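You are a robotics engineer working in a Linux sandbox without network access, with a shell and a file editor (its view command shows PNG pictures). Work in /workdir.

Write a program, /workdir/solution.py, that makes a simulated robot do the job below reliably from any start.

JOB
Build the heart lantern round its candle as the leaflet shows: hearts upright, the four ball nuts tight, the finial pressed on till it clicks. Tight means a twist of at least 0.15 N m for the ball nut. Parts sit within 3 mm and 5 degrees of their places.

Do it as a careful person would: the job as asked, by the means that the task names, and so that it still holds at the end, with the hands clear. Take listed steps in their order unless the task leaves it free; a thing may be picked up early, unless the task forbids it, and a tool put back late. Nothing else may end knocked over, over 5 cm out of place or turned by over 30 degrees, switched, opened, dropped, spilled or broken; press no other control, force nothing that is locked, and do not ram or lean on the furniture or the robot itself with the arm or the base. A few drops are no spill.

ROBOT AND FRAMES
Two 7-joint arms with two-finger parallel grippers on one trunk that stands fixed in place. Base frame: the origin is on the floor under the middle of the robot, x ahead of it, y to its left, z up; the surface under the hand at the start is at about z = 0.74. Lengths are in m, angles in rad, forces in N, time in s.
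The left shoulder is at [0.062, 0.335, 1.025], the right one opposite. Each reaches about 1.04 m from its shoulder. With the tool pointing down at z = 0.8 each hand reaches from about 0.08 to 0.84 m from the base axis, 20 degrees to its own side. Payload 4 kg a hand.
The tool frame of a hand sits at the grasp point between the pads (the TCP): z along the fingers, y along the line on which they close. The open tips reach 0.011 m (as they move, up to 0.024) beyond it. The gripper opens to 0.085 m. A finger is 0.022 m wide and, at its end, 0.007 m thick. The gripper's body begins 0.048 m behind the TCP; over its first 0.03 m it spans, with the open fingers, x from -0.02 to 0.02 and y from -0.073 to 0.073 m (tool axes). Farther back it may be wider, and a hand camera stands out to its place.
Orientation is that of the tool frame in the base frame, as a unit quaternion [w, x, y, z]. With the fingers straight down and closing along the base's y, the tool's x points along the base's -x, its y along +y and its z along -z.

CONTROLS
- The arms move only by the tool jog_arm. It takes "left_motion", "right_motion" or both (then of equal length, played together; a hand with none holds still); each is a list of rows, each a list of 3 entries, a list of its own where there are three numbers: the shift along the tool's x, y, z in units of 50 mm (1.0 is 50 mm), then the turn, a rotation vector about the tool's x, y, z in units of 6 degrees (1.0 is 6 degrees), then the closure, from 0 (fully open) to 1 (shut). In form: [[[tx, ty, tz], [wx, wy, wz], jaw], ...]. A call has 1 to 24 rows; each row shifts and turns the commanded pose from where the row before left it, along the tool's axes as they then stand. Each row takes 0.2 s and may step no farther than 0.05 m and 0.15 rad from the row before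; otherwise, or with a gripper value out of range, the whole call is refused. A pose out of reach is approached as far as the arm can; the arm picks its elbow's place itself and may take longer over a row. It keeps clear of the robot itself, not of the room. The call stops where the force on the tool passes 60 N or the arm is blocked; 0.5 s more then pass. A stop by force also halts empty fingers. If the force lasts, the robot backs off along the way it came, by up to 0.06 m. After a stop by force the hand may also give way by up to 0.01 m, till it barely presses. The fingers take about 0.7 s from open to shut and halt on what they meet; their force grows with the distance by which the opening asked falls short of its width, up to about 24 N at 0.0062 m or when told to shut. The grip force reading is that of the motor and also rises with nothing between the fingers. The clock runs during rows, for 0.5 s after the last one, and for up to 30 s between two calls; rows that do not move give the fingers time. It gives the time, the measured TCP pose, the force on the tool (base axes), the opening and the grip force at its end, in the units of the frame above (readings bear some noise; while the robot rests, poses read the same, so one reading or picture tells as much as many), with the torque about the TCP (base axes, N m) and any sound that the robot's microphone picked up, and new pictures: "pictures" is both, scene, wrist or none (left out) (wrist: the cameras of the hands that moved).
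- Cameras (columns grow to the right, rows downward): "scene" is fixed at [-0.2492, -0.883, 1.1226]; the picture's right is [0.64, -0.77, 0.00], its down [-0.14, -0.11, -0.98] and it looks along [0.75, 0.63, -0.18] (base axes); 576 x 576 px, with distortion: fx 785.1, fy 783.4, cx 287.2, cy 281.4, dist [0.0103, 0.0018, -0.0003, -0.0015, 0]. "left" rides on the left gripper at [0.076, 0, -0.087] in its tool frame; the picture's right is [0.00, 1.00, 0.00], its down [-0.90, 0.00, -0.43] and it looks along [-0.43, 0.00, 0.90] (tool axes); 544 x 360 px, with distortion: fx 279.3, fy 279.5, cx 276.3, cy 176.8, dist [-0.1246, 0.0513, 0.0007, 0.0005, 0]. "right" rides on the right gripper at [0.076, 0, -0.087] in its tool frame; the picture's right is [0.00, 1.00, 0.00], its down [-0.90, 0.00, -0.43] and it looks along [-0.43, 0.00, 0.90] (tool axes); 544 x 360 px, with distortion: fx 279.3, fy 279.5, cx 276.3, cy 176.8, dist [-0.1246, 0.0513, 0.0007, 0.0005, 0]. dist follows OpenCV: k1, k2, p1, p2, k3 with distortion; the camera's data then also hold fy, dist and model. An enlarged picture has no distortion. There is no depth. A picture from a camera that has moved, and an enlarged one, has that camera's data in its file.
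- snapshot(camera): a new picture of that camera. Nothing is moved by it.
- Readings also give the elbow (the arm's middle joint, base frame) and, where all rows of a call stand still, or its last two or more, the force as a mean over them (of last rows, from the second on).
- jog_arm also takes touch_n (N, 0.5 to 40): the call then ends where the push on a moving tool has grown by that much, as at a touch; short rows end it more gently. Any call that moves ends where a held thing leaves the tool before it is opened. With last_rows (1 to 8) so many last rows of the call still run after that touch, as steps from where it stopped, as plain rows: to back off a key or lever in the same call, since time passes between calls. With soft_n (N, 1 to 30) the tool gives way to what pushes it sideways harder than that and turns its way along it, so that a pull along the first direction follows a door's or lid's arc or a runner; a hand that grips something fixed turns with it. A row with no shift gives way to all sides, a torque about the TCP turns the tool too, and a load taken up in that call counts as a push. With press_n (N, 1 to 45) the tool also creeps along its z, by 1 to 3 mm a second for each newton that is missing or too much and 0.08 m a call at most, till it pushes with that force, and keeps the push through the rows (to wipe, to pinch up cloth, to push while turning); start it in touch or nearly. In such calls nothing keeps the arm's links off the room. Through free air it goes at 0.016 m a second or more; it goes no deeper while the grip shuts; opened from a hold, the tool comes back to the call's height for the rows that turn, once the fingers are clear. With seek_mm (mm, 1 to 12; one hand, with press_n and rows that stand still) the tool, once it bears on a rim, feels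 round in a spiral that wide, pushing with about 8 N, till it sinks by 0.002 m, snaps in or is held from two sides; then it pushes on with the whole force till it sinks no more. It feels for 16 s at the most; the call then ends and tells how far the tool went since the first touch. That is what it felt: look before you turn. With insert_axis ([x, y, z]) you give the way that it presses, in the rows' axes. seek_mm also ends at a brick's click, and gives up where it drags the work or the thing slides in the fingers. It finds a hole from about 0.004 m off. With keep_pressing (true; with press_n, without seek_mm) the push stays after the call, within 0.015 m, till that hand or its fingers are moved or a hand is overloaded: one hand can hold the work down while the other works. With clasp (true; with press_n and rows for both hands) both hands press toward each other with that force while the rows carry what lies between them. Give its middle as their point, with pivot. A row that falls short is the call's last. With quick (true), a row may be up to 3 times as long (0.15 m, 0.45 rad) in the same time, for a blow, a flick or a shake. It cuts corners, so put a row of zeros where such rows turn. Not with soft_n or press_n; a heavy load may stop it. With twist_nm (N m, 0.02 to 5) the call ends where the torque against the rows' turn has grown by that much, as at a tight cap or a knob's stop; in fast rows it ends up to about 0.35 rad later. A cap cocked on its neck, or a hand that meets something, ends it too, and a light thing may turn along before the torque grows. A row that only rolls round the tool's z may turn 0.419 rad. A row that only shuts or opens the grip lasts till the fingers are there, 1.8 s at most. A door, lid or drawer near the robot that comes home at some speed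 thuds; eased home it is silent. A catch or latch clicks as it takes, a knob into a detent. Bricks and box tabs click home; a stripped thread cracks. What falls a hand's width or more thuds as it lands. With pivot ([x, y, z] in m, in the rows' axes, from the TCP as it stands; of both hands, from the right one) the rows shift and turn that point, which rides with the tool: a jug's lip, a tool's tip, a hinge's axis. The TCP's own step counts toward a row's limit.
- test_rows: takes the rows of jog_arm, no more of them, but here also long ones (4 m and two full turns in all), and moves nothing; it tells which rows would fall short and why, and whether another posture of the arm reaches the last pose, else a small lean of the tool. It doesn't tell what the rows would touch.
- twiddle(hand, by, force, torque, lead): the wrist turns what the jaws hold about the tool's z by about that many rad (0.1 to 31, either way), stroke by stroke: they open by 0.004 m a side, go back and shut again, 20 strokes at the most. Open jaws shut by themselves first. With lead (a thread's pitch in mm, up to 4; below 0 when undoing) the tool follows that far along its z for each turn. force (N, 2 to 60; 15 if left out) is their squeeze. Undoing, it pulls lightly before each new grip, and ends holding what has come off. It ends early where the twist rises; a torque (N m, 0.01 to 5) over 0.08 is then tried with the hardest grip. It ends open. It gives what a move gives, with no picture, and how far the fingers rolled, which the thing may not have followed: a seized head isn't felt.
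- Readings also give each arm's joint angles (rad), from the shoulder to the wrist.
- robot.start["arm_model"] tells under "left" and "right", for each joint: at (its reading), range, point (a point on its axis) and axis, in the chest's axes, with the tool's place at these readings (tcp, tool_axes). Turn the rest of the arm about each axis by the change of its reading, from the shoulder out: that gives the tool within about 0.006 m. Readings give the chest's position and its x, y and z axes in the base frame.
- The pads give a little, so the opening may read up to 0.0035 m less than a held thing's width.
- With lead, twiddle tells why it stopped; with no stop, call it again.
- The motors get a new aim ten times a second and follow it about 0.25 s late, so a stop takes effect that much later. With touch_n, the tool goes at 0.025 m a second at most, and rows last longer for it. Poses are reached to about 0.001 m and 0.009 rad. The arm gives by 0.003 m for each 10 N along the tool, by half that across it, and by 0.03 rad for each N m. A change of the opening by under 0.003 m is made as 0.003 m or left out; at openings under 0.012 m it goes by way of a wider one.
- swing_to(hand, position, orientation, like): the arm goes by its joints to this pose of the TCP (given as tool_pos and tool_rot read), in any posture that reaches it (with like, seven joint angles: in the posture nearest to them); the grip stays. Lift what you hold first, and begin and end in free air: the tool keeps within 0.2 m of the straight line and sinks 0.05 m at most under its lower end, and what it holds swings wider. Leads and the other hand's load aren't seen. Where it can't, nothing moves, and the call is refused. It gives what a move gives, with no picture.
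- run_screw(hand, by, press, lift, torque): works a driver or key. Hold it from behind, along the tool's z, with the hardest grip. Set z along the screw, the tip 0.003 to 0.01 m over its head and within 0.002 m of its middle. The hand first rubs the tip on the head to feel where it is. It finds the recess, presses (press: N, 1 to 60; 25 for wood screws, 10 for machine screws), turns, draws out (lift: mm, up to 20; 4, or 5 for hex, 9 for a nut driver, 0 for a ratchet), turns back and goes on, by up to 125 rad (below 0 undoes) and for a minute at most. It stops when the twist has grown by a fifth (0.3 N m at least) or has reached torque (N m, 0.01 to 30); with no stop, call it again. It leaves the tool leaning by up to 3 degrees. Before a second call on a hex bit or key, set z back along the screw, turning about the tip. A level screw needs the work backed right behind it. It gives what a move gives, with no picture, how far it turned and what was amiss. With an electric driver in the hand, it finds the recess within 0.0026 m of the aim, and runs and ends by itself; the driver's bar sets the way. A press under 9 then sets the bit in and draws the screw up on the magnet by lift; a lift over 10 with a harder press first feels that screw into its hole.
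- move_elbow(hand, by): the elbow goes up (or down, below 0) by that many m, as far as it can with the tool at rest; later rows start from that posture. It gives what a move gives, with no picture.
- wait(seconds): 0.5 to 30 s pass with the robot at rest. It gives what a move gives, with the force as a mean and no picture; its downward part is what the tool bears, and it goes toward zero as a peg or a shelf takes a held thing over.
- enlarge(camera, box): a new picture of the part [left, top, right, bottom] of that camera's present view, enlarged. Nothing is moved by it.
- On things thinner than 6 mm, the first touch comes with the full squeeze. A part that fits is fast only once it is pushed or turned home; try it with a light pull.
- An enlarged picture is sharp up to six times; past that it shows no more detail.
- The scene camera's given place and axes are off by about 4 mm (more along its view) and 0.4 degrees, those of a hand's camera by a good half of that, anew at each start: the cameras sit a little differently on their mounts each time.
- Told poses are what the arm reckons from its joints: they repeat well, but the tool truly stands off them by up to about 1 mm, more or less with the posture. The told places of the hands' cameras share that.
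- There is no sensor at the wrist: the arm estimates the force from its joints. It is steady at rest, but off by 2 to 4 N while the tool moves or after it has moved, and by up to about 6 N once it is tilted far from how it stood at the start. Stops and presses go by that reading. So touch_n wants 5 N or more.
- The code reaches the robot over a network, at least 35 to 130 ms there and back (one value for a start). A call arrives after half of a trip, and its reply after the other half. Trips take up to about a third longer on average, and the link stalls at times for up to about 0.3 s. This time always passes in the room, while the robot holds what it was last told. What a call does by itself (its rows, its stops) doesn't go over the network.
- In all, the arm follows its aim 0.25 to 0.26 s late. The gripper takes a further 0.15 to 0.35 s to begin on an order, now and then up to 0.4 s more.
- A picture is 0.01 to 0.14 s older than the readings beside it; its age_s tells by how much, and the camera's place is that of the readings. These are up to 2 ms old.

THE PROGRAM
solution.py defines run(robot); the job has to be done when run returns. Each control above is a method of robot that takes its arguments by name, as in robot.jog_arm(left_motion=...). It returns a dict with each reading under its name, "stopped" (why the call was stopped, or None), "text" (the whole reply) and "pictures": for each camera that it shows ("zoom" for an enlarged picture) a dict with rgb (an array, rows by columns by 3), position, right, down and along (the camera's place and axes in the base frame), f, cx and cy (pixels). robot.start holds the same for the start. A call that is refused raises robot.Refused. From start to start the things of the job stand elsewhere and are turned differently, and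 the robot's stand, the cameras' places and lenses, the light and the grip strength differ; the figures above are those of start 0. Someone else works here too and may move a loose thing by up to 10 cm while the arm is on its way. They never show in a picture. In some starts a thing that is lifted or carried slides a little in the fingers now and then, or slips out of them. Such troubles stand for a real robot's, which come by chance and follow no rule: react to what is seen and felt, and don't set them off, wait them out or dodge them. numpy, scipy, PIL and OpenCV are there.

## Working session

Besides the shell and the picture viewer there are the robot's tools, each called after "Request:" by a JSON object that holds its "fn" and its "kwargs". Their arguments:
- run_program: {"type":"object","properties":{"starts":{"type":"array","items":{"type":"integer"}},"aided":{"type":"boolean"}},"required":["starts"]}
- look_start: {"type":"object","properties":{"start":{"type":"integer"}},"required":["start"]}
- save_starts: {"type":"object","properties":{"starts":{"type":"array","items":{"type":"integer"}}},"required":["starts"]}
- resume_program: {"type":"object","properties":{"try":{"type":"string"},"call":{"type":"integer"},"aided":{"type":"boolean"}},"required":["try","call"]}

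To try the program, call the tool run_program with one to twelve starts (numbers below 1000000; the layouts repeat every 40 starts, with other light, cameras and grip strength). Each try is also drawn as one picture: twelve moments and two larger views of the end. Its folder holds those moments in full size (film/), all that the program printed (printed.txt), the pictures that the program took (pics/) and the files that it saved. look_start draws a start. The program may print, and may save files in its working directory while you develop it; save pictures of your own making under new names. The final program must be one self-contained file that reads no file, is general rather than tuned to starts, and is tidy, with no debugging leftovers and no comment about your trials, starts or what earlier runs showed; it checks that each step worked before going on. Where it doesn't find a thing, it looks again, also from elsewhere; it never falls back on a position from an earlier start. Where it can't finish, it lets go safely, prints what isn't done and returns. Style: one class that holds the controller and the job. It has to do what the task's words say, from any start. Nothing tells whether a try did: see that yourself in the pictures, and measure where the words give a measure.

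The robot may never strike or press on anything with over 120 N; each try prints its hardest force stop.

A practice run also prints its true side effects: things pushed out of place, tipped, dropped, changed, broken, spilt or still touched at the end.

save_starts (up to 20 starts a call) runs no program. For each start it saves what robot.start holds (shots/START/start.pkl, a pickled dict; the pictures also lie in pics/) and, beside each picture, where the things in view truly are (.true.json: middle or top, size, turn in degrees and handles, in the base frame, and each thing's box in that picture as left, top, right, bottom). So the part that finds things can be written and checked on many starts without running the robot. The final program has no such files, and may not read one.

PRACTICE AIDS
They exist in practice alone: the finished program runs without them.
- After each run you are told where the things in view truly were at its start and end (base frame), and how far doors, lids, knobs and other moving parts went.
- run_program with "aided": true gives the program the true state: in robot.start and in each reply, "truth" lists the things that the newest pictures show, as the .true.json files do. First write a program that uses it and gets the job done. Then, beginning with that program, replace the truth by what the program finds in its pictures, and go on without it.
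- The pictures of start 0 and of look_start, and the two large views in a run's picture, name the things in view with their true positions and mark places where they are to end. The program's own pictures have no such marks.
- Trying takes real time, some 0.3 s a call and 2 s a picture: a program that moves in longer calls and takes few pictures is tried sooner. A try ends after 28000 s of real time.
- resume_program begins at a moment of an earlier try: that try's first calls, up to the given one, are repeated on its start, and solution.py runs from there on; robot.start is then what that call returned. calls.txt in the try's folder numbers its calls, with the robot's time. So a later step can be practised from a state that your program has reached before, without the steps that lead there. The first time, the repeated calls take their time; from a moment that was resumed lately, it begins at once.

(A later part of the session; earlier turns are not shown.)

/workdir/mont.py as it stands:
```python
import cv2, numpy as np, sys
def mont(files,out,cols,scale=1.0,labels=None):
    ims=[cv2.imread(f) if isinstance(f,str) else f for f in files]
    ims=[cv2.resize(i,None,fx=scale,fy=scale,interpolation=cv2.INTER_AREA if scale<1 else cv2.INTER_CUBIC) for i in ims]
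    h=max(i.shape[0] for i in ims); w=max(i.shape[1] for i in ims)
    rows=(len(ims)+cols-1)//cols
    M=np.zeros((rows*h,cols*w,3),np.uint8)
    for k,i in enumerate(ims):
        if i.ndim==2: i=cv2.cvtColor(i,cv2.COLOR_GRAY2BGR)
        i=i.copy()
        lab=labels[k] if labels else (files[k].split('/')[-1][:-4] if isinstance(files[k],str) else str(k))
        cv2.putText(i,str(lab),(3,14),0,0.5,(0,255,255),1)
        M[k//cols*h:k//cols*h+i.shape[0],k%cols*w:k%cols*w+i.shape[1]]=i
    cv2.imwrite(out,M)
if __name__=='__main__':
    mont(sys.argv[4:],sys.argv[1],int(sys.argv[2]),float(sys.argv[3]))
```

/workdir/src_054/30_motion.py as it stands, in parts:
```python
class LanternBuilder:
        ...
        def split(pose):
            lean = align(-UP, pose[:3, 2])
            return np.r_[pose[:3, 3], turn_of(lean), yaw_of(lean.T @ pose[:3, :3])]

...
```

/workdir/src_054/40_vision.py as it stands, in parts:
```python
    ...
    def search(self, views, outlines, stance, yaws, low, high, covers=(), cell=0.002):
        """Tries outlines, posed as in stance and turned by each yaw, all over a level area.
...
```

```bash
cd /workdir && cat src/40_vision.py | sed -n 1,246p; cat t52.py; cat ck.py
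```

```text
    # ------------------------------------------------------------ pictures

    def view_of(self, hand, picture):
        axes = np.column_stack([picture["right"], picture["down"], picture["along"]])
        told = frame(picture["position"], Rotation.from_matrix(axes).as_matrix())
        return SimpleNamespace(
            hand=hand, rgb=np.asarray(picture["rgb"], np.float32), told=told, eye=told @ self.mount[hand],
            tool=told @ inverse(CAMERA), width=self.width(hand), layers={},
            focus=np.array([picture["f"], picture.get("fy", picture["f"])]),
            middle=np.array([picture["cx"], picture["cy"]]), bend=np.array(picture.get("dist", [0] * 5)))

    def heed(self, view):
        """A picture tells the tool's place more finely than the readings; the aim is drawn toward it."""
        hand = view.hand
        self.seen[hand] = view.tool
        self.bias[hand] = view.tool[:3, 3] - self.reading[hand + "_tool_pos"]
        shift, spin = gap(self.aim[hand], view.tool)
        self.aim[hand] = blend(self.aim[hand], view.tool, 1 if shift > 1.5 * MM or spin > DEG else 0.3)
        return view

    def look(self, hand):
        return self.heed(self.view_of(hand, self.call("snapshot", camera=hand)["pictures"][hand]))

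    def look_at(self, hand, points, margin=0.006):
        """A picture of the hand's camera, enlarged round the points."""
        whole = self.view_of(hand, self.robot.start["pictures"][hand])
        eye = self.tool(hand) @ CAMERA @ self.mount[hand]
        size = np.array(whole.rgb.shape[1::-1])
        around = np.vstack([points + margin * way for way in (*np.eye(3), *-np.eye(3))])
        pixels = np.clip(self.project(whole, around, eye), 0, size)
        half = np.clip((np.ptp(pixels, axis=0) / size).max(), 1 / 6, 1) * size / 2
        middle = np.clip((pixels.min(0) + pixels.max(0)) / 2, half, size - half)
        box = [int(round(value)) for value in (*(middle - half), *(middle + half))]
        return self.heed(self.view_of(hand, self.call("enlarge", camera=hand, box=box)["pictures"]["zoom"]))

    @staticmethod
    def project(view, points, eye=None, bent=True):
        """The pixels at which points appear, with or without the lens's distortion."""
        local = apply(inverse(view.eye if eye is None else eye), points)
        x, y = np.moveaxis(np.clip(local[..., :2] / np.maximum(local[..., 2:], MM), -3, 3), -1, 0)
        k1, k2, p1, p2, k3 = view.bend * bent
        r2 = x * x + y * y
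        gain = 1 + r2 * (k1 + r2 * (k2 + r2 * k3))
        return np.stack([x * gain + 2 * p1 * x * y + p2 * (r2 + 2 * x * x),
                         y * gain + 2 * p2 * x * y + p1 * (r2 + 2 * y * y)], -1) * view.focus + view.middle

    @staticmethod
    def layers(view, colour):
        if colour not in view.layers:
            view.layers[colour] = [cv2.GaussianBlur(view.rgb @ np.float32(mix), (0, 0), 0.9)
                                   for mix in COLOURS[colour]]
        return view.layers[colour]

    def visible(self, view, points, covers=()):
        """Which points are in the picture, behind neither the fingers nor the given solids."""
        pixels, size = self.project(view, points), np.array(view.rgb.shape[1::-1])
        seen = ((pixels > 3) & (pixels < size - 4)).all(-1)
        for solid in hand_solids(view.width)[6:] + hand_solids(view.width)[:1]:
            seen[seen] = ~shadowed(view.eye[:3, 3], points[seen], view.tool, solid, 1.5 * MM)
        for pose, solid in covers:
            seen[seen] = ~shadowed(view.eye[:3, 3], points[seen], pose, solid, 0.7 * MM)
        return seen

    # ------------------------------------------------------------ fitting outlines to pictures

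    def contour(self, view, clouds, pose, covers, spacing):
        """The points of an outline that are in view, their pixels, and the outline's direction in the picture."""
        clouds = [apply(pose, cloud) for cloud in clouds]
        points, tangents = trace(clouds, [self.project(view, cloud, bent=False) for cloud in clouds], spacing)
        seen = slice(None) if covers is None else self.visible(view, points, covers)
        pixels = self.project(view, points[seen])
        along = self.project(view, (points + tangents)[seen]) - pixels
        return points[seen], pixels, along / np.maximum(np.linalg.norm(along, axis=1), 1e-9)[:, None]

    def edges(self, view, outlines, pose, reach, covers):
        """Looks across the outlines for edges: rows of point, normal, pixel found, scale, strength."""
        rows = [np.zeros((0, 9))]
        for clouds, colour, sense in outlines:
            points, pixels, along = self.contour(view, clouds, pose, covers, 5)
            if not len(points):
                continue
            normals = along[:, ::-1] * [1, -1]
            scale = apply(inverse(view.eye), points)[:, 2] / view.focus[0]
            extent = np.ceil(max(reach / np.median(scale), 2.5))
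            steps = np.arange(-extent - 1.5, extent + 1.6, 0.5)
            across = pixels[:, None] + steps[:, None] * normals[:, None]
            profile = np.array([
                sum(map_coordinates(layer, (across + k * along[:, None]).T[::-1], order=1, mode="nearest").T
                    for k in (-1.5, 0, 1.5)) / 3 for layer in self.layers(view, colour)])
            slope, steps = profile[..., :-4] - profile[..., 4:], steps[2:-2]
            slope = (slope * sense if sense else abs(slope)).max(0)
            peaks = (slope[:, 1:-1] >= slope[:, :-2]) & (slope[:, 1:-1] > slope[:, 2:])
            liking = peaks * np.sqrt(np.maximum(slope[:, 1:-1], 0)) * np.exp(-(steps[1:-1] / extent) ** 2)
            best, row = liking.argmax(1) + 1, np.arange(len(points))
            low, top, high = (slope[row, best + k] for k in (-1, 0, 1))
            offset = steps[best] + 0.25 * np.clip((low - high) / np.minimum(low - 2 * top + high, -1e-6), -1, 1)
            rows.append(np.column_stack([apply(inverse(pose), points), normals, pixels + offset[:, None] * normals,
                                         scale, top * (liking.max(1) > 0)]))
        return np.vstack(rows)

    def fit(self, views, outlines, pose, play, pivot=None, reach=0.004, covers=(), calibrate=False):
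        """Fits outlines to pictures. play is how far (mm, degrees) the pose may be off along and about
        the pivot's axes. Gives the pose and the share of the outline in view that was found."""
        pivot = frame(pose[:3, 3]) if pivot is None else pivot
        play = np.r_[play, [2.5, 2.5, 2.5, 0.3, 0.3, 0.3] if calibrate else [0] * 6] * np.repeat([MM, DEG] * 2, 3)
        free, relative = play > 0, inverse(pivot) @ pose

        def unpack(values):
            change = np.zeros(12)
            change[free] = values * play[free]
            return pivot @ frame(change[:3], turn(change[3:6])) @ relative, frame(change[6:9], turn(change[9:]))

        def misses(values, found):
            trial, mount = unpack(values)
            return np.concatenate([
                ((self.project(view, apply(trial, rows[:, :3]), view.told @ mount if calibrate else None)
                  - rows[:, 5:7]) * rows[:, 3:5]).sum(1) * rows[:, 7] for view, rows in zip(views, found)])

        def cost(values, found, slop):
            miss = misses(values, found) / slop
            return np.r_[np.sign(miss) * np.sqrt(np.log1p(miss ** 2) * 40 * len(views) / len(miss)), values]

        values = np.zeros(free.sum())
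        for extent in np.geomspace(reach, 0.8 * MM, 5):
            rows = [self.edges(view, outlines, pose, extent, covers) for view in views]
            found = [part[part[:, 8] > 5] for part in rows]
            if sum(map(len, found)) < 8:
                return pose, 0.0
            values = least_squares(cost, values, args=(found, extent / 3), max_nfev=12).x
            pose, mount = unpack(values)
            if calibrate:
                self.mount[views[0].hand] = mount
                for view in views:
                    view.eye = view.told @ mount
        tolerance = np.maximum(0.5 * MM, 0.8 * np.concatenate([part[:, 7] for part in found]))
        return pose, np.sum(abs(misses(values, found)) < tolerance) / sum(map(len, rows))

    def edge_maps(self, view, colour, sense, shrink):
        """For each of 16 directions, where the shrunk picture has an edge that runs that way."""
        slope = steepest([cv2.resize(layer, None, fx=shrink, fy=shrink, interpolation=cv2.INTER_AREA).T
                          for layer in self.layers(view, colour)]).T
        ridge = np.maximum(abs(slope) - 0.8 * cv2.GaussianBlur(abs(slope), (0, 0), 2.5), 0)
        facing = np.sin(np.angle(slope) - np.arange(16)[:, None, None] * np.pi / 8)
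        facing = np.maximum(facing * sense if sense else abs(facing), 0)
        maps = np.float32(ridge ** 2 / (ridge ** 2 + 2.5) * facing ** 8)
        return np.array([np.pad(cv2.dilate(layer, np.ones((3, 3))) + 0.2 * layer, 1) / 1.2 for layer in maps])

    def match(self, views, outlines, poses, shifts, cell, covers=None):
        """How much of the outlines lies within a cell of an edge, in enlarged pictures: for each pose and shift."""
        shifts = np.broadcast_to(np.float32(shifts), (len(poses), *np.shape(shifts)[-2:]))
        scores, weights = np.zeros(shifts.shape[:2]), np.full((len(poses), 1), 1e-9)
        for view in views:
            pixel = np.linalg.norm(view.eye[:3, 3] - poses[0][:3, 3]) / view.focus[0]
            shrink = min(1.5 * pixel / cell, 1)
            lens = np.array([[view.focus[0], 0, view.middle[0] + 0.5], [0, view.focus[1], view.middle[1] + 0.5],
                             [0, 0, 1]]) * [[shrink], [shrink], [1]] @ view.eye[:3, :3].T
            maps = {kind: self.edge_maps(view, *kind, shrink) for kind in {outline[1:] for outline in outlines}}
            for (k, pose), (clouds, *kind) in product(enumerate(poses), outlines):
                points, _, along = self.contour(view, clouds, pose, covers, max(2.5 * cell / pixel, 6))
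                way = np.rint(np.arctan2(along[:, 1], along[:, 0]) * 8 / np.pi).astype(int) % 16
                x, y, z = np.float32(lens @ (points - view.eye[:3, 3]).T)[:, None] + np.float32(
                    lens @ shifts[k].T)[..., None]
                layers = maps[tuple(kind)]
                found = layers[way, np.int32(np.clip(y / z + 1, 0, layers.shape[1] - 1)),
                               np.int32(np.clip(x / z + 1, 0, layers.shape[2] - 1))]
                scores[k] += found.sum(1) / np.sqrt(len(points) + 1)
                weights[k] += len(points) / np.sqrt(len(points) + 1)
        return scores / weights

    def redness(self, view):
        """For each pixel: 1 where it is red, below 0 where it isn't, and 0 on the fingers and on known things."""
        field = np.where(self.layers(view, "red")[0] > 0.12 * view.rgb.sum(-1), 1, -0.5).astype(np.float32)
        known = [(thing.pose, solid) for thing in self.things for solid in SOLIDS[thing.kind]
                 if not (thing.lost or thing.kind.endswith(("rack", "base")))]
        for pose, (middle, half, _) in known + [(view.tool, solid) for solid in hand_solids(view.width)[6:]]:
            points = apply(pose, middle + lattice(*[(-1, 1)] * 3) * (half + 0.003))
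            if apply(inverse(view.eye), points)[:, 2].min() > 0.01:
                cv2.fillConvexPoly(field, cv2.convexHull(np.int32(self.project(view, points, bent=False))), 0)
        return cv2.GaussianBlur(field, (0, 0), 2)

    def fit_red_patch(self, views, place):
        """The pose, if any, near a place at which a panel covers the red that nothing else explains."""
        fields = [self.redness(view) for view in views]
        face = lattice(np.linspace(-47, 47, 10), [0], np.linspace(-61, 61, 12)) * MM

        def loss(values):
            middles, turns = values[:3].T, Rotation.from_rotvec(values[3:].T).as_matrix()
            points = middles[:, None] + face @ turns.transpose(0, 2, 1)
            height = points[..., 2] - self.surface(points)
            total = 3000 * np.maximum(-height, 0).mean(1) + 300 * np.maximum(height.min(1) - 0.006, 0)
            for view, field in zip(views, fields):
                sight = view.eye[:3, 3] - middles
                area = abs((sight * turns[:, :, 1]).sum(1)) / np.linalg.norm(sight, axis=1) ** 3
                total -= area * cv2.remap(field, np.float32(self.project(view, points)), None, cv2.INTER_LINEAR).mean(1)
            return total

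        bounds = [(at - 0.2, at + 0.2) for at in place] + [(TABLE, TABLE + 0.2)] + [(-2.2, 2.2)] * 3
        best = differential_evolution(loss, bounds, strategy="rand1bin", maxiter=250, popsize=25, tol=0.003,
                                      mutation=(0.3, 0.8), recombination=0.9, seed=0, polish=False,
                                      updating="deferred", vectorized=True)
        return [frame(best.x[:3], turn(best.x[3:])) @ frame(-0.064 * UP)] if best.fun < -0.5 else []

    def face_up(self, views, kind, pose):
        """Which way round a panel lies within its outline, by its hearts; None if they aren't seen."""
        poses = [pose @ frame(0.064 * (1 - z) * UP, np.diag([x, x * z, z])) for x in (1, -1) for z in (1, -1)]
        fields = [self.redness(view) for view in views]
        sights = apply(inverse(middle_of(kind, pose)), [view.eye[:3, 3] for view in views])
        facing = (sights[:, 1] / np.linalg.norm(sights, axis=1)) ** 4
        red = [np.average([cv2.remap(field, np.float32(self.project(view, apply(pose, HEARTS[kind])))[None], None,
                                     cv2.INTER_LINEAR).mean() for view, field in zip(views, fields)], weights=facing)
               for pose in poses]
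        return poses[np.argmin(red)] if min(red) < 0.3 else None

    def search(self, views, outlines, stance, yaws, low, high, covers=(), cell=0.002):
        """Tries outlines, posed as in stance and turned by each yaw, all over a level area.
        Gives the places, how well each matches, and the best yaw for each."""
        outlines = [([apply(stance, cloud) for cloud in clouds], *rest) for clouds, *rest in outlines
                    if rest[0] == outlines[0][1]]
        traces = [trace(clouds, [cloud[:, :2] / cell for cloud in clouds], 1) for clouds, _, _ in outlines]
        size = int(max(np.hypot(*points[:, :2].T).max() for points, _ in traces) / cell) + 2
        xs, ys = (np.arange(a - size * cell, b + size * cell, cell) for a, b in zip(low, high))
        grid = np.stack(np.meshgrid(xs, ys, [traces[0][0][:, 2].mean()], indexing="ij"), -1)[:, :, 0]
        _, colour, sense = outlines[0]
        field, weight = 0, 0
        for view in views:
            pixels = np.float32(self.project(view, grid))
            seen = cv2.resize(np.float32(self.visible(view, grid[::3, ::3], covers)), grid.shape[1::-1])
            slope = steepest([cv2.GaussianBlur(cv2.remap(layer, pixels, None, cv2.INTER_LINEAR,
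                                                         borderMode=cv2.BORDER_REPLICATE), (0, 0), 0.9)
                              for layer in self.layers(view, colour)])
            field = field + seen * abs(slope) / (abs(slope) + 4) * np.exp(1j * np.angle(slope) * (1 if sense else 2))
            weight = weight + seen
        field = field / np.maximum(weight, 1)
        scores = []
        for yaw in yaws:
            kernel = np.zeros((2 * size + 1,) * 2, complex)
            for (points, tangents), (_, _, sense) in zip(traces, outlines):
                place = (points[:, 0] + 1j * points[:, 1]) * np.exp(1j * yaw) / cell + size * (1 + 1j)
                inward = np.exp(1j * (np.arctan2(tangents[:, 1], tangents[:, 0]) + yaw + np.pi / 2))
                np.add.at(kernel, (np.rint(place.real).astype(int), np.rint(place.imag).astype(int)),
                          inward * sense if sense else inward ** 2)
            kernel /= sum(len(points) for points, _ in traces)
            scores.append(sum(cv2.matchTemplate(np.float32(part(field)), np.float32(part(kernel)), cv2.TM_CCORR)
                              for part in (np.real, np.imag)))
        return grid[size:-size, size:-size, :2], np.max(scores, 0), np.array(yaws)[np.argmax(scores, 0)]
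"""replays scan/confirm on the pictures of a final run"""
import t3,sys,time,json,ck
from lantern import *
def brief(T): return f"({T[0,3]*1e3:.1f},{T[1,3]*1e3:.1f},{T[2,3]*1e3:.1f}) t{np.degrees(tilt_of(T)):.1f} head {np.degrees(np.arctan2(T[1,2],T[0,2])):.0f} roll {np.degrees(wrap(np.arctan2(T[2,0],T[2,1]),np.pi/2)):.1f}"
class Replay(LanternBuilder):
    def __init__(s,name,run,hand,width): s.__dict__.update(ck.load(name).__dict__); s.run=run; s.hand=hand; s.reading[hand+'_grip_width']=width; s.held={h:None for h in HANDS}
    def free_hand(s,p): return s.hand
    def hover(s,*a): pass
    def approach(s,*a): pass
    def look_at(s,hand,*a):
        f=f'runs/{s.run}/pics/{s.queue.pop(0):03d}_zoom'; d=json.load(open(f+'.json')); d['rgb']=cv2.imread(f+'.png')[:,:,::-1]; return s.view_of(hand,d)
    def locate(s,views,kind,*a):
        o=LanternBuilder.locate(s,views,kind,*a); print('  locate %.2f'%o[0],brief(o[1])); return o
    def fit(s,*a,**k):
        o=LanternBuilder.fit(s,*a,**k); print('  fit %.2f'%o[1],brief(o[0])); return o
if __name__=='__main__':
  if '25' in sys.argv:
    s=Replay('044_start25/the_base','043_start25','right',.085); t=s.one('cup'); t.lost=True
    s.queue=[144,148,151]; t0=time.time(); g=s.scan(t,np.array([.48,-.03])); print(time.time()-t0)
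    for p in g:
        s.queue=[154,158,162]; r=s.confirm('cup',p); print('->',None if r is None else brief(r))
  if '29' in sys.argv:
    s=Replay('044_start29/red_panel_1','043_start29','left',.035); t=s.seated('post',0); t.lost=True; t.built=None; print(brief(t.pose))
    s.queue=[302,305,308]; t0=time.time(); g=s.scan(t,t.pose[:2,3]); print(time.time()-t0)
    for p in g:
        s.queue=[292,296,299]; r=s.confirm('post',p); print('->',None if r is None else brief(r))
import pickle
from lantern import *
np.set_printoptions(suppress=True,precision=3,linewidth=200)
def load(name):
    s=LanternBuilder.__new__(LanternBuilder); s.__dict__.update(pickle.load(open('/workdir/runs/%s/ckpt_%s.pkl'%tuple(name.split('/')),'rb')))
    s.chest=frame(s.reading["chest position"],np.array(s.reading["chest axes"]).T)
    s.wall=s.fixtures[1][0][1,3]
    s.__dict__.setdefault("shunned",[]); s.__dict__.setdefault("sounds","")
    for t in s.things:
        t.__dict__.setdefault("lost",False)
        if not hasattr(t,'on'): t.on=s.one('base') if t.built else None
    return s
```

```bash
cd /workdir && ls runs | wc -l; ls runs/*/log.txt | wc -l; f=$(ls runs/05*/log.txt | head -1); echo $f; tail -40 $f | cut -c1-200
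```

```text
198
136
runs/052_start300/log.txt
  #406 t647 l  (499.1,99.5,1111.0) y0.2 t25.3 F [-0.2, -0.8, -2.3] Mz 0.21 w49.6 q-0.3,-0.8    
  #408 t648 l  (420.1,220.5,1110.7) y0.3 t25.3 F [-0.6, 0.1, -2.0] Mz 0.11 w49.6 q-0.2,-0.5    
  #409 t650 l  (420.2,220.3,1110.6) y0.2 t25.3 F [-0.6, 0.0, -1.9] Mz 0.12 w49.6 q-0.2,-0.5    
  #411 t652 l  (498.5,339.1,1109.7) y-0.2 t25.5 F [-0.2, -1.3, -2.2] Mz 0.13 w49.6 q0.1,0.0    
  #412 t653 l  (498.5,339.1,1109.7) y-0.2 t25.5 F [-0.2, -1.3, -2.3] Mz 0.13 w49.6 q0.1,0.0    
  #414 t656 l  (450.1,383.9,1109.9) y0.0 t0.1 F [1.1, -0.8, -0.3] Mz 0.0 w49.6 q0.2,0.2    
  #415 t657 l  (449.7,384.7,1079.7) y0.0 t0.1 F [0.9, -1.5, -1.1] Mz 0.11 w49.6 q0.2,0.2    
  #416 t658 r  (449.8,-386.6,1110.6) y0.3 t0.3 F [-1.6, 2.1, -2.2] Mz -0.1 w56.0 q-0.1,0.1    
  #417 t660 r  (599.6,-450.7,1109.2) y0.1 t25.4 F [-2.6, 1.4, -0.4] Mz -0.05 w56.0 q-0.1,0.3    
  #419 t661 r  (599.8,-450.0,1109.6) y0.1 t25.5 F [-2.4, 1.4, 0.3] Mz -0.06 w56.0 q-0.1,0.3    
  #420 t662 r  (600.0,-439.6,1109.6) y0.1 t25.5 F [-1.3, -0.2, -0.8] Mz 0.02 w56.0 q-0.1,0.3    
  #422 t663 r  (600.0,-439.8,1109.5) y0.1 t25.5 F [-1.4, -0.3, -0.8] Mz 0.02 w56.0 q-0.1,0.3    
  #423 t664 r  (599.6,-318.7,1110.1) y0.2 t25.5 F [-0.1, 1.9, 1.3] Mz -0.15 w56.0 q-0.1,-0.0    
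  #425 t666 r  (449.8,-386.5,1110.7) y0.3 t0.4 F [2.1, 1.9, -0.4] Mz -0.08 w56.0 q-0.0,0.1    
  #426 t668 r  (449.7,-386.1,1080.8) y0.3 t0.4 F [-1.9, 1.1, 0.2] Mz 0.07 w56.0 q-0.0,0.1    
  #427 t669 l  (449.8,384.4,1110.3) y0.0 t0.0 F [-0.6, -1.3, -0.2] Mz 0.01 w49.6 q0.2,0.2    
  #428 t672 l  (600.0,99.8,1109.3) y-0.2 t25.4 F [0.1, 0.2, -2.1] Mz 0.1 w49.6 q0.0,-0.6    
  #430 t673 l  (599.8,100.3,1109.5) y-0.2 t25.4 F [0.1, 0.1, -2.0] Mz 0.09 w49.6 q0.0,-0.6    
  #431 t674 l  (599.2,220.8,1110.1) y0.4 t25.3 F [0.7, -1.0, -1.7] Mz 0.12 w49.6 q0.1,-0.3    
  #433 t676 l  (600.5,339.2,1110.1) y0.2 t25.3 F [0.7, 1.2, -1.0] Mz 0.01 w49.6 q0.1,0.1    
  #434 t678 l  (600.6,339.2,1109.9) y0.2 t25.3 F [0.7, 1.3, -0.9] Mz 0.0 w49.6 q0.1,0.0    
  #436 t679 l  (499.1,319.4,1109.9) y0.2 t25.3 F [2.2, 0.1, -1.0] Mz 0.07 w49.6 q0.1,-0.0    
  #437 t680 l  (499.5,319.5,1109.8) y0.2 t25.3 F [2.2, 0.1, -1.0] Mz 0.08 w49.6 q0.1,-0.0    
  #439 t682 l  (419.2,439.6,1110.8) y0.1 t25.5 F [0.6, -0.6, -0.4] Mz 0.11 w49.6 q0.3,0.4    
  #440 t683 l  (419.5,439.4,1110.7) y0.1 t25.4 F [0.6, -0.5, -0.3] Mz 0.11 w49.6 q0.3,0.4    
  #442 t684 l  (499.0,439.9,1110.7) y0.1 t25.3 F [-0.5, -0.3, 0.1] Mz 0.09 w49.6 q0.3,0.4    
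  #443 t686 l  (499.1,439.9,1110.5) y0.1 t25.4 F [-0.5, -0.6, -0.4] Mz 0.11 w49.6 q0.3,0.4    
  #445 t688 l  (599.4,321.0,1110.1) y0.1 t25.4 F [-0.1, -0.1, -1.0] Mz 0.07 w49.6 q0.2,0.0    
  #446 t689 l  (599.4,321.0,1110.2) y0.1 t25.4 F [0.0, 0.0, -1.0] Mz 0.06 w49.6 q0.2,0.0    
  #448 t690 l  (600.0,321.3,1109.6) y0.1 t25.4 F [0.0, 0.0, -1.0] Mz 0.07 w49.6 q0.2,0.0    
  #449 t693 l  (600.0,440.9,1109.8) y0.1 t25.4 F [0.4, -0.1, -1.7] Mz 0.13 w49.6 q0.2,0.4    
  #451 t694 l  (600.3,439.6,1110.4) y0.1 t25.4 F [0.4, 0.0, -1.9] Mz 0.15 w49.6 q0.2,0.4    
  #452 t695 l  (600.2,439.7,1110.4) y0.1 t25.4 F [0.4, -0.1, -1.9] Mz 0.15 w49.6 q0.2,0.4    
  TROUBLE #453 the finial wasn't found again | regroup>regroup>_recover>recover>hunt
== CKPT trouble call 456 t 694.9 real 1136
  #457 t697 l  (449.7,384.6,1110.8) y-0.2 t0.4 F [-0.2, -1.8, 0.4] Mz 0.04 w49.6 q0.2,0.2    
  #458 t698 l  (450.4,385.0,1080.0) y-0.2 t0.3 F [0.3, -0.2, -0.4] Mz 0.06 w49.6 q0.2,0.2    
  #459 t700 r  (449.9,-386.2,1080.6) y0.3 t0.4 F [1.1, 1.8, -0.2] Mz -0.01 w56.0 q-0.0,0.1    
  #460 t701 r  (449.9,-386.2,1080.6) y0.3 t0.4 F [1.1, 1.8, -0.2] Mz -0.01 w56.0 q-0.0,0.1    
== CKPT end call 460 t 700.6 real 1143
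```

```bash
cd /workdir && P=runs/054_start35/pics; ls $P | grep png | tr '\n' ' '; python3 mont.py v/a.png 3 0.9 $P/018_left.png $P/022_left.png $P/025_left.png $P/064_left.png $P/068_left.png $P/071_left.png
```

```text
000_left.png 000_right.png 000_scene.png 009_right.png 012_right.png 018_left.png 022_left.png 025_left.png 031_right.png 035_right.png 041_left.png 044_left.png 048_left.png 054_right.png 058_right.png 064_left.png 068_left.png 071_left.png 077_right.png 081_right.png 087_left.png 090_left.png 093_left.png 100_right.png 104_right.png 109_left.png 113_left.png 116_left.png 122_right.png 125_right.png 131_left.png 134_left.png 138_left.png 144_right.png 147_right.png 153_left.png 156_left.png 159_left.png 165_right.png 168_right.png 174_left.png 177_left.png 180_left.png 186_right.png 189_right.png 195_left.png 198_left.png 201_left.png 207_right.png 210_right.png 215_left.png 219_left.png 222_left.png 227_right.png 231_right.png 236_left.png 239_left.png 243_left.png 249_right.png 252_right.png 257_left.png 260_left.png 264_left.png 269_right.png 273_right.png 278_left.png 281_left.png 284_left.png 290_right.png 293_right.png 298_left.png 301_left.png 304_left.png 310_right.png 313_right.png 318_left.png 321_left.png 324_left.png 330_right.png 333_right.png 338_left.png 341_left.png 344_left.png 350_right.png 353_right.png 358_left.png 361_left.png 365_left.png 371_right.png 374_right.png 379_left.png 382_left.png 385_left.png 
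```

View /workdir/v/a.png

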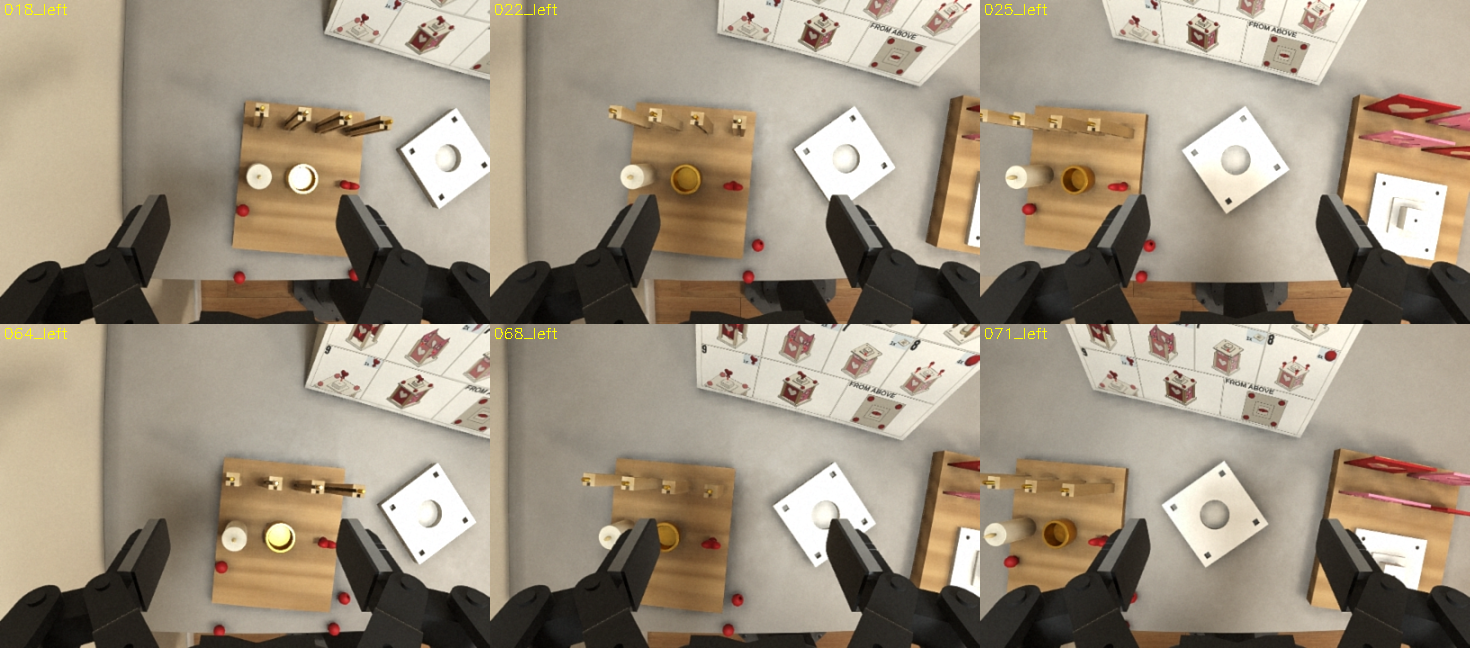

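```bash
cd /workdir && python3 - <<'E'
import re,glob
pat=re.compile(r'#(\d+) t\d+ (\w)\s+\(([-\d.]+),([-\d.]+),([-\d.]+)\) y([-\d.]+) t([\d.]+) F (\[.*?\]) Mz \S+ w([\d.]+)')
n0=0
for f in sorted(glob.glob('runs/*/log.txt')):
    L=[l for l in open(f) if pat.search(l)]
    for a,b in zip(L,L[1:]):
        m,n=pat.search(a),pat.search(b)
        if 'touch_n' in a and 38<float(m[9])<52 and float(m[5])<760 and float(n[9])<38:
            kind='nut' if float(m[9])<43.5 else 'finial'
            if float(m[7])>3 or kind=='finial':
                print(kind,f.split('/')[1],m[1],m[2],m[3],m[4],m[5],'tilt',m[7],'F',m[8],'w',m[9],'->',n[5],n[8],'w',n[9],'STOP' in a)
E
```

```text
(no output)
```

```bash
cd /workdir && python3 - <<'E'
import re,glob
pat=re.compile(r'#(\d+) t\d+ (\w)\s+\(([-\d.]+),([-\d.]+),([-\d.]+)\) y([-\d.]+) t([\d.]+) F (\[.*?\]) Mz \S+ w([\d.]+)')
n0=0
for f in sorted(glob.glob('runs/*/log.txt')):
    L=[l for l in open(f) if pat.search(l)]
    for a,b in zip(L,L[1:]):
        m,n=pat.search(a),pat.search(b)
        if 'touch_n' in a and 38<float(m[9])<55 and float(m[5])<790 and float(n[9])<38:
            kind='nut' if float(m[9])<43.5 else 'finial'
            if (float(m[7])>3 and float(n[9])<20) or kind=='finial':
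                print(kind,f.split('/')[1],m[1],m[2],m[3],m[4],m[5],'tilt',m[7],'w',m[9],'->',n[5],n[8],'w',n[9],'STOP' in a)
            elif float(m[7])>3: n0+=1
print(n0,'leaned nut grasps ok')
E
```

```text
finial 025_start0 56 l 559.8 93.7 764.5 tilt 0.1 w 52.4 -> 764.8 [-1.5, -1.0, 0.4] w 35.4 False
finial 025_start10 56 l 660.9 90.4 764.3 tilt 0.2 w 52.4 -> 764.5 [-1.4, 0.4, 0.9] w 35.1 False
finial 025_start5 56 l 491.3 138.5 764.2 tilt 0.2 w 52.4 -> 764.6 [-0.9, -1.6, 0.8] w 35.2 False
finial 025_start7 56 l 488.9 -20.5 764.3 tilt 0.2 w 52.5 -> 764.8 [-0.5, -0.7, 1.4] w 35.2 False
finial 025_start8 58 l 505.3 10.6 764.8 tilt 0.3 w 52.5 -> 764.7 [0.2, 1.4, -0.8] w 35.1 False
finial 025_start9 73 l 520.9 25.3 763.9 tilt 0.2 w 51.7 -> 764.1 [-0.1, -2.4, 0.6] w 35.2 False
finial 028_start0 55 l 560.0 93.0 764.3 tilt 0.4 w 52.4 -> 764.6 [-2.6, -1.8, 0.1] w 35.4 False
finial 028_start10 56 l 661.0 90.1 764.6 tilt 0.2 w 52.4 -> 764.8 [-1.0, 0.3, 0.1] w 35.1 False
finial 028_start13 57 l 660.2 93.1 767.3 tilt 29.9 w 52.5 -> 777.4 [4.1, -0.2, 9.5] w 16.8 False
finial 028_start17 57 l 454.1 -119.1 764.0 tilt 0.0 w 52.4 -> 764.6 [1.3, -2.4, 2.7] w 35.4 False
finial 028_start5 56 l 491.7 137.4 764.7 tilt 0.1 w 52.4 -> 764.5 [-1.1, -1.5, 0.3] w 35.2 False
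finial 028_start8 57 l 504.6 10.7 763.9 tilt 0.3 w 52.5 -> 764.1 [1.0, 1.2, -1.4] w 35.1 False
finial 031_start0 55 l 559.9 93.7 764.6 tilt 0.3 w 52.4 -> 764.7 [-1.1, -1.0, 2.4] w 35.4 False
finial 031_start10 56 l 660.6 90.8 764.1 tilt 0.2 w 52.4 -> 764.4 [-0.6, -0.1, 1.2] w 35.1 False
finial 031_start47 56 l 489.3 -18.8 763.5 tilt 0.3 w 52.4 -> 764.2 [-2.9, 1.1, 1.5] w 35.4 False
finial 032_start80 192 l 512.4 144.0 765.4 tilt 0.1 w 52.5 -> 765.6 [0.7, 0.5, 1.8] w 35.2 False
finial 032_start81 522 l 636.7 88.6 763.7 tilt 0.1 w 52.0 -> 764.1 [-0.5, 1.1, 1.3] w 35.2 False
finial 032_start81 535 l 537.9 269.5 779.5 tilt 0.2 w 52.4 -> 780.0 [-0.8, -1.0, 3.3] w 35.2 False
finial 032_start82 573 l 702.5 49.2 764.4 tilt 0.1 w 52.5 -> 764.6 [0.3, -0.9, 0.4] w 35.1 False
finial 032_start82 602 l 727.4 -108.7 767.7 tilt 17.9 w 52.5 -> 767.4 [2.4, 1.3, -0.6] w 35.1 False
finial 032_start82 618 l 536.8 269.4 779.0 tilt 0.1 w 52.0 -> 779.3 [0.6, -0.6, 0.5] w 35.1 False
finial 032_start85 56 l 490.2 141.8 764.2 tilt 0.2 w 52.5 -> 764.7 [0.3, 0.3, 0.4] w 35.3 False
finial 032_start86 529 l 705.7 127.5 765.0 tilt 0.2 w 52.4 -> 764.9 [0.2, -0.4, -2.3] w 35.3 False
finial 032_start87 55 l 488.6 -18.5 764.2 tilt 0.0 w 52.5 -> 764.2 [0.1, 0.3, 2.0] w 35.2 False
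finial 032_start87 1421 l 550.5 298.2 779.4 tilt 0.1 w 52.5 -> 780.3 [-1.0, 0.0, 2.3] w 35.2 False
finial 032_start88 56 l 504.7 11.5 763.7 tilt 0.1 w 52.4 -> 764.5 [0.1, -0.4, 1.4] w 35.1 False
finial 032_start88 566 l 455.8 188.7 779.1 tilt 0.1 w 52.4 -> 779.2 [0.2, 1.0, 2.0] w 35.1 False
finial 032_start89 73 l 520.2 25.8 764.0 tilt 0.1 w 52.4 -> 764.9 [0.7, 0.2, 0.8] w 35.2 False
finial 032_start90 56 l 661.8 89.3 763.4 tilt 0.1 w 52.6 -> 764.0 [-0.1, -0.5, 0.7] w 35.3 False
finial 032_start91 101 r 736.8 -69.5 765.5 tilt 6.1 w 52.0 -> 766.1 [1.1, 1.3, 0.2] w 35.2 False
finial 033_start45 62 l 491.2 139.2 764.2 tilt 0.2 w 52.4 -> 764.5 [0.4, 1.8, -0.7] w 35.3 False
finial 033_start47 94 l 474.5 77.2 763.2 tilt 0.0 w 52.4 -> 764.0 [-0.9, 0.3, 2.5] w 35.4 False
finial 033_start48 65 l 506.3 12.0 764.4 tilt 0.1 w 52.4 -> 764.9 [1.7, -0.3, 2.2] w 35.2 False
finial 033_start49 77 l 519.3 24.3 764.9 tilt 0.1 w 52.4 -> 764.9 [-0.4, 0.4, 0.7] w 35.2 False
finial 033_start50 65 l 661.1 88.6 765.1 tilt 0.1 w 52.4 -> 765.5 [0.7, -1.1, -0.4] w 35.2 False
finial 033_start57 64 l 454.4 -117.9 764.7 tilt 0.2 w 52.5 -> 764.4 [0.0, 1.4, 0.9] w 35.3 False
finial 035_start123 272 l 653.5 216.0 763.8 tilt 0.2 w 52.3 -> 764.0 [1.1, -1.3, 1.5] w 35.1 False
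finial 035_start125 64 l 491.3 139.7 765.1 tilt 0.2 w 52.4 -> 765.5 [0.5, -0.7, 0.1] w 35.2 False
finial 035_start128 64 l 505.6 10.6 764.3 tilt 0.1 w 52.4 -> 764.4 [-1.3, 1.9, -0.2] w 35.2 False
finial 035_start129 77 l 521.4 25.2 763.8 tilt 0.1 w 52.4 -> 764.5 [0.4, 1.0, 2.1] w 35.1 False
finial 037_start160 63 l 559.0 93.9 764.3 tilt 0.3 w 52.5 -> 764.5 [-2.2, 0.5, 1.2] w 0.0 False
finial 037_start160 104 l 633.1 99.2 764.5 tilt 0.1 w 52.5 -> 765.5 [-1.8, 1.4, 0.9] w 35.2 False
finial 037_start167 65 l 488.1 -18.5 764.5 tilt 0.1 w 52.4 -> 764.7 [1.6, -0.4, 0.7] w 35.1 False
finial 037_start169 77 l 518.5 25.7 764.5 tilt 0.0 w 52.4 -> 764.9 [0.7, -0.2, 1.6] w 35.3 False
finial 037_start169 752 l 457.7 190.2 779.4 tilt 0.0 w 52.4 -> 779.6 [-0.4, 1.7, 0.0] w 35.3 False
finial 037_start170 66 l 660.2 89.5 764.2 tilt 0.0 w 52.5 -> 764.8 [-0.6, 1.2, 0.8] w 35.1 False
finial 037_start172 943 l 653.5 108.2 764.0 tilt 0.2 w 52.0 -> 764.3 [0.6, -0.1, 1.1] w 35.2 False
finial 037_start173 62 l 664.7 95.0 763.6 tilt 0.1 w 52.4 -> 764.1 [4.1, -0.6, 2.3] w 35.1 False
finial 037_start174 667 l 559.1 150.7 764.9 tilt 0.1 w 52.4 -> 764.9 [-0.6, 0.9, -0.1] w 35.2 False
finial 037_start176 795 l 551.2 210.7 765.0 tilt 0.1 w 52.6 -> 765.1 [-1.1, -1.0, 4.6] w 35.3 False
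finial 037_start176 815 l 555.4 331.8 778.9 tilt 0.2 w 52.6 -> 779.6 [-0.4, -1.1, 0.9] w 35.3 False
finial 037_start177 67 l 452.5 -118.6 763.6 tilt 0.1 w 52.4 -> 764.2 [-2.2, 1.7, 3.5] w 35.2 False
finial 037_start179 816 l 731.1 -93.9 768.0 tilt 23.9 w 52.1 -> 768.2 [0.3, -0.4, -2.4] w 0.0 False
finial 037_start179 852 r 775.3 -135.3 766.6 tilt 12.1 w 52.1 -> 767.6 [0.1, -0.1, 0.0] w 36.0 False
finial 037_start179 869 l 540.5 270.1 779.4 tilt 0.3 w 52.1 -> 779.6 [-0.5, -0.7, -1.0] w 36.0 False
finial 038_start167 65 l 487.4 -18.6 764.1 tilt 0.2 w 52.4 -> 764.7 [1.2, -0.8, 1.2] w 35.1 False
finial 038_start167 768 l 542.6 289.7 779.7 tilt 0.1 w 51.9 -> 779.9 [0.7, 1.1, 1.6] w 35.1 False
finial 038_start169 77 l 519.2 25.6 764.7 tilt 0.1 w 52.4 -> 765.6 [0.7, 0.0, 2.2] w 35.3 False
finial 038_start169 846 l 456.5 189.8 779.7 tilt 0.1 w 52.1 -> 780.2 [-0.1, 0.2, 0.7] w 35.3 False
finial 038_start170 66 l 660.1 90.0 765.2 tilt 0.0 w 52.5 -> 765.5 [-0.4, 1.1, -0.9] w 35.1 False
finial 038_start170 691 l 517.3 217.9 779.6 tilt 0.2 w 52.5 -> 779.9 [-1.7, 2.7, 2.0] w 35.1 False
finial 038_start178 622 l 669.6 117.3 764.9 tilt 0.2 w 52.4 -> 764.7 [0.7, 1.1, 2.4] w 35.4 False
finial 038_start178 644 l 669.2 119.2 764.3 tilt 0.4 w 52.7 -> 765.5 [0.1, 0.6, 2.3] w 35.4 False
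finial 038_start178 666 l 669.0 120.1 764.3 tilt 0.4 w 51.7 -> 764.4 [2.6, 2.9, 1.3] w 35.4 False
finial 038_start178 688 l 668.9 120.6 764.9 tilt 0.4 w 52.7 -> 764.9 [0.9, 1.5, 2.2] w 35.4 False
finial 038_start200 64 l 557.5 92.0 764.8 tilt 0.3 w 52.4 -> 765.0 [-1.0, -0.5, -0.5] w 35.3 False
finial 038_start200 658 l 555.5 251.1 779.8 tilt 0.1 w 52.1 -> 779.9 [0.8, -0.8, 0.8] w 35.3 False
finial 038_start207 65 l 490.3 -18.4 764.0 tilt 0.1 w 52.3 -> 764.2 [0.4, 1.1, 2.5] w 35.1 False
finial 038_start207 637 l 546.2 299.6 779.4 tilt 0.1 w 52.3 -> 779.5 [0.0, 0.6, 2.0] w 35.1 False
finial 038_start209 79 l 519.7 26.5 764.7 tilt 0.0 w 52.4 -> 764.8 [-1.3, 0.9, 2.9] w 35.2 False
finial 038_start210 66 l 660.1 89.8 763.9 tilt 0.4 w 52.4 -> 764.8 [0.5, -0.8, 1.2] w 35.2 False
finial 038_start210 702 l 516.0 219.6 779.8 tilt 0.1 w 52.4 -> 779.9 [1.1, -0.9, 1.4] w 35.2 False
finial 038_start211 816 l 535.5 269.9 779.1 tilt 0.3 w 51.8 -> 779.4 [-1.8, 0.5, 1.3] w 35.2 False
finial 038_start213 606 l 555.7 300.0 779.7 tilt 0.1 w 52.0 -> 779.8 [0.6, 1.0, 0.2] w 35.2 False
finial 038_start215 697 l 718.9 -116.9 766.9 tilt 24.1 w 52.1 -> 769.2 [-2.7, -0.2, 3.1] w 13.7 False
finial 038_start215 733 r 754.5 -136.4 767.3 tilt 12.0 w 52.1 -> 768.2 [-0.3, -0.5, -1.0] w 0.0 False
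finial 038_start215 764 r 760.1 -83.5 769.1 tilt 11.9 w 52.1 -> 777.9 [1.9, -0.1, -0.6] w 0.0 False
finial 038_start215 775 r 765.1 -81.7 768.2 tilt 12.2 w 52.1 -> 767.9 [0.9, -0.4, -0.6] w 35.9 False
finial 038_start215 790 l 537.7 270.3 780.1 tilt 0.3 w 52.8 -> 780.2 [-1.8, 0.9, 1.1] w 35.9 False
finial 038_start217 64 l 453.4 -118.7 763.7 tilt 0.2 w 52.4 -> 764.0 [2.1, 0.0, 2.1] w 35.4 False
finial 038_start217 611 l 514.5 310.2 779.1 tilt 0.2 w 52.4 -> 779.2 [0.6, 0.0, 0.8] w 35.4 False
finial 041_start201 589 l 591.3 230.1 779.1 tilt 0.2 w 52.4 -> 779.3 [-0.8, -0.9, 0.4] w 35.2 False
finial 041_start202 545 l 701.3 48.0 765.2 tilt 0.0 w 52.4 -> 765.3 [-3.6, -1.9, 2.7] w 35.3 False
finial 041_start204 571 l 535.8 271.3 779.4 tilt 0.1 w 52.1 -> 779.5 [1.5, 1.5, -1.0] w 35.3 False
finial 041_start205 57 l 492.5 139.7 764.3 tilt 0.3 w 52.4 -> 764.5 [-0.6, 0.9, 0.4] w 35.3 False
finial 041_start205 528 l 529.2 240.7 778.9 tilt 0.3 w 52.4 -> 779.2 [0.7, -0.4, -1.1] w 35.3 False
finial 041_start205 543 l 537.8 271.7 779.2 tilt 0.3 w 51.7 -> 779.4 [0.7, 0.6, 1.0] w 35.3 False
finial 041_start208 57 l 505.6 12.6 764.2 tilt 0.1 w 52.4 -> 764.6 [-0.4, -1.6, 0.8] w 35.2 False
finial 041_start208 559 l 459.3 191.1 779.3 tilt 0.1 w 52.4 -> 779.4 [1.2, -2.6, 2.4] w 35.2 False
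finial 041_start218 573 l 669.3 114.6 764.4 tilt 0.2 w 52.6 -> 764.9 [1.4, 0.1, 0.8] w 35.3 False
finial 041_start219 618 l 731.2 -95.2 766.9 tilt 18.0 w 51.8 -> 768.0 [-1.1, 2.0, -0.1] w 35.3 False
finial 041_start219 632 l 537.4 270.0 778.9 tilt 0.1 w 51.5 -> 779.4 [-0.9, 1.6, 0.5] w 35.3 False
finial 041_start249 70 l 520.6 26.4 764.5 tilt 0.2 w 52.3 -> 764.5 [-0.9, -0.3, 1.6] w 35.3 False
finial 041_start249 597 l 461.8 190.7 778.6 tilt 0.2 w 52.3 -> 778.9 [-1.3, 0.9, 1.5] w 35.3 False
finial 041_start251 684 l 541.8 269.7 779.6 tilt 0.2 w 52.1 -> 779.8 [-0.8, 0.8, 0.9] w 35.3 False
finial 041_start253 575 l 559.6 290.5 779.9 tilt 0.2 w 52.6 -> 780.3 [-0.5, 1.4, 2.4] w 35.3 False
finial 041_start257 56 l 455.2 -119.2 764.9 tilt 0.1 w 52.5 -> 764.8 [-1.6, -2.2, 1.2] w 35.3 False
finial 041_start257 551 l 519.1 308.0 780.2 tilt 0.3 w 52.5 -> 780.2 [0.0, 0.1, 1.7] w 35.3 False
finial 044_start24 113 l 479.7 23.9 764.2 tilt 0.2 w 52.6 -> 764.4 [1.8, -0.4, 2.3] w 35.3 False
finial 044_start28 56 l 508.2 73.3 763.7 tilt 0.3 w 52.6 -> 764.6 [-1.7, -1.0, -1.2] w 35.3 False
finial 044_start29 54 l 394.4 33.6 763.8 tilt 0.1 w 52.4 -> 764.7 [0.0, -0.9, -0.5] w 0.0 False
finial 044_start29 91 l 415.9 -59.3 763.9 tilt 0.2 w 51.9 -> 764.2 [0.4, 0.1, 2.9] w 35.1 False
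finial 052_start300 332 l 471.7 163.8 764.7 tilt 0.1 w 46.0 -> 765.1 [0.1, 0.3, 0.5] w 35.2 False
finial 052_start301 55 l 558.9 46.5 763.9 tilt 0.3 w 46.4 -> 764.7 [-1.2, -0.3, -0.3] w 35.1 False
finial 052_start301 584 l 502.2 178.4 779.3 tilt 0.2 w 46.1 -> 779.7 [-1.2, 0.9, 2.0] w 35.1 False
finial 052_start302 54 l 458.7 135.9 764.7 tilt 0.1 w 46.2 -> 764.8 [-0.5, 1.6, 1.4] w 35.4 False
finial 052_start302 457 l 476.2 240.2 779.4 tilt 0.2 w 45.9 -> 780.1 [-0.4, -0.6, 2.3] w 35.4 False
finial 052_start303 57 l 552.3 112.6 764.1 tilt 0.1 w 46.4 -> 764.8 [0.0, -0.6, -0.4] w 35.1 False
finial 052_start303 520 l 550.4 241.1 779.4 tilt 0.2 w 45.9 -> 779.7 [-0.1, -0.3, 0.6] w 35.1 False
finial 052_start304 54 l 478.3 24.9 764.1 tilt 0.3 w 46.4 -> 764.8 [-0.3, 0.5, 1.9] w 35.3 False
finial 052_start305 428 l 440.9 -192.3 764.7 tilt 0.3 w 46.1 -> 765.1 [1.8, -1.9, 0.5] w 35.2 False
finial 052_start305 443 l 617.8 230.0 779.1 tilt 0.3 w 46.7 -> 779.8 [0.7, -0.7, 0.5] w 35.2 False
finial 052_start306 359 l 581.8 178.5 764.3 tilt 0.2 w 46.0 -> 764.5 [-1.6, 0.5, -1.8] w 35.2 False
finial 052_start307 74 l 471.7 72.6 764.9 tilt 0.2 w 46.5 -> 765.1 [-1.4, -1.0, 0.3] w 35.3 False
finial 052_start307 528 l 564.2 208.1 780.0 tilt 0.2 w 45.9 -> 780.5 [-2.3, -0.2, 2.8] w 35.3 False
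finial 052_start307 577 l 556.3 260.0 779.9 tilt 0.0 w 46.5 -> 780.0 [-0.2, -2.1, -0.5] w 35.3 False
finial 052_start308 56 l 508.8 72.9 764.2 tilt 0.3 w 46.4 -> 764.3 [0.5, 0.8, -0.3] w 35.2 False
finial 052_start308 327 l 538.9 270.6 780.1 tilt 0.3 w 46.0 -> 780.2 [-0.1, -1.4, 1.2] w 35.2 False
finial 052_start308 384 l 647.6 268.3 778.8 tilt 0.0 w 46.0 -> 779.2 [0.3, -1.5, 1.2] w 35.2 False
finial 052_start309 56 l 392.3 32.5 764.2 tilt 0.3 w 46.4 -> 764.4 [-1.4, -0.2, -0.1] w 35.1 False
finial 052_start311 296 l 472.2 197.6 765.4 tilt 0.2 w 46.5 -> 765.7 [-0.4, -0.6, 1.5] w 35.3 False
finial 052_start311 339 l 641.4 360.8 779.2 tilt 0.1 w 46.5 -> 779.7 [-1.5, -0.2, 1.2] w 36.1 False
finial 053_start28 56 l 508.4 74.4 764.1 tilt 0.3 w 46.4 -> 764.4 [-0.9, -1.1, -2.7] w 35.3 False
finial 053_start29 55 l 395.0 33.9 764.1 tilt 0.3 w 46.3 -> 764.3 [1.1, -0.9, 0.5] w 35.1 False
finial 053_start7 55 l 488.4 -20.5 765.0 tilt 0.2 w 46.4 -> 765.1 [0.9, -0.7, -0.9] w 35.2 False
109 leaned nut grasps ok
```

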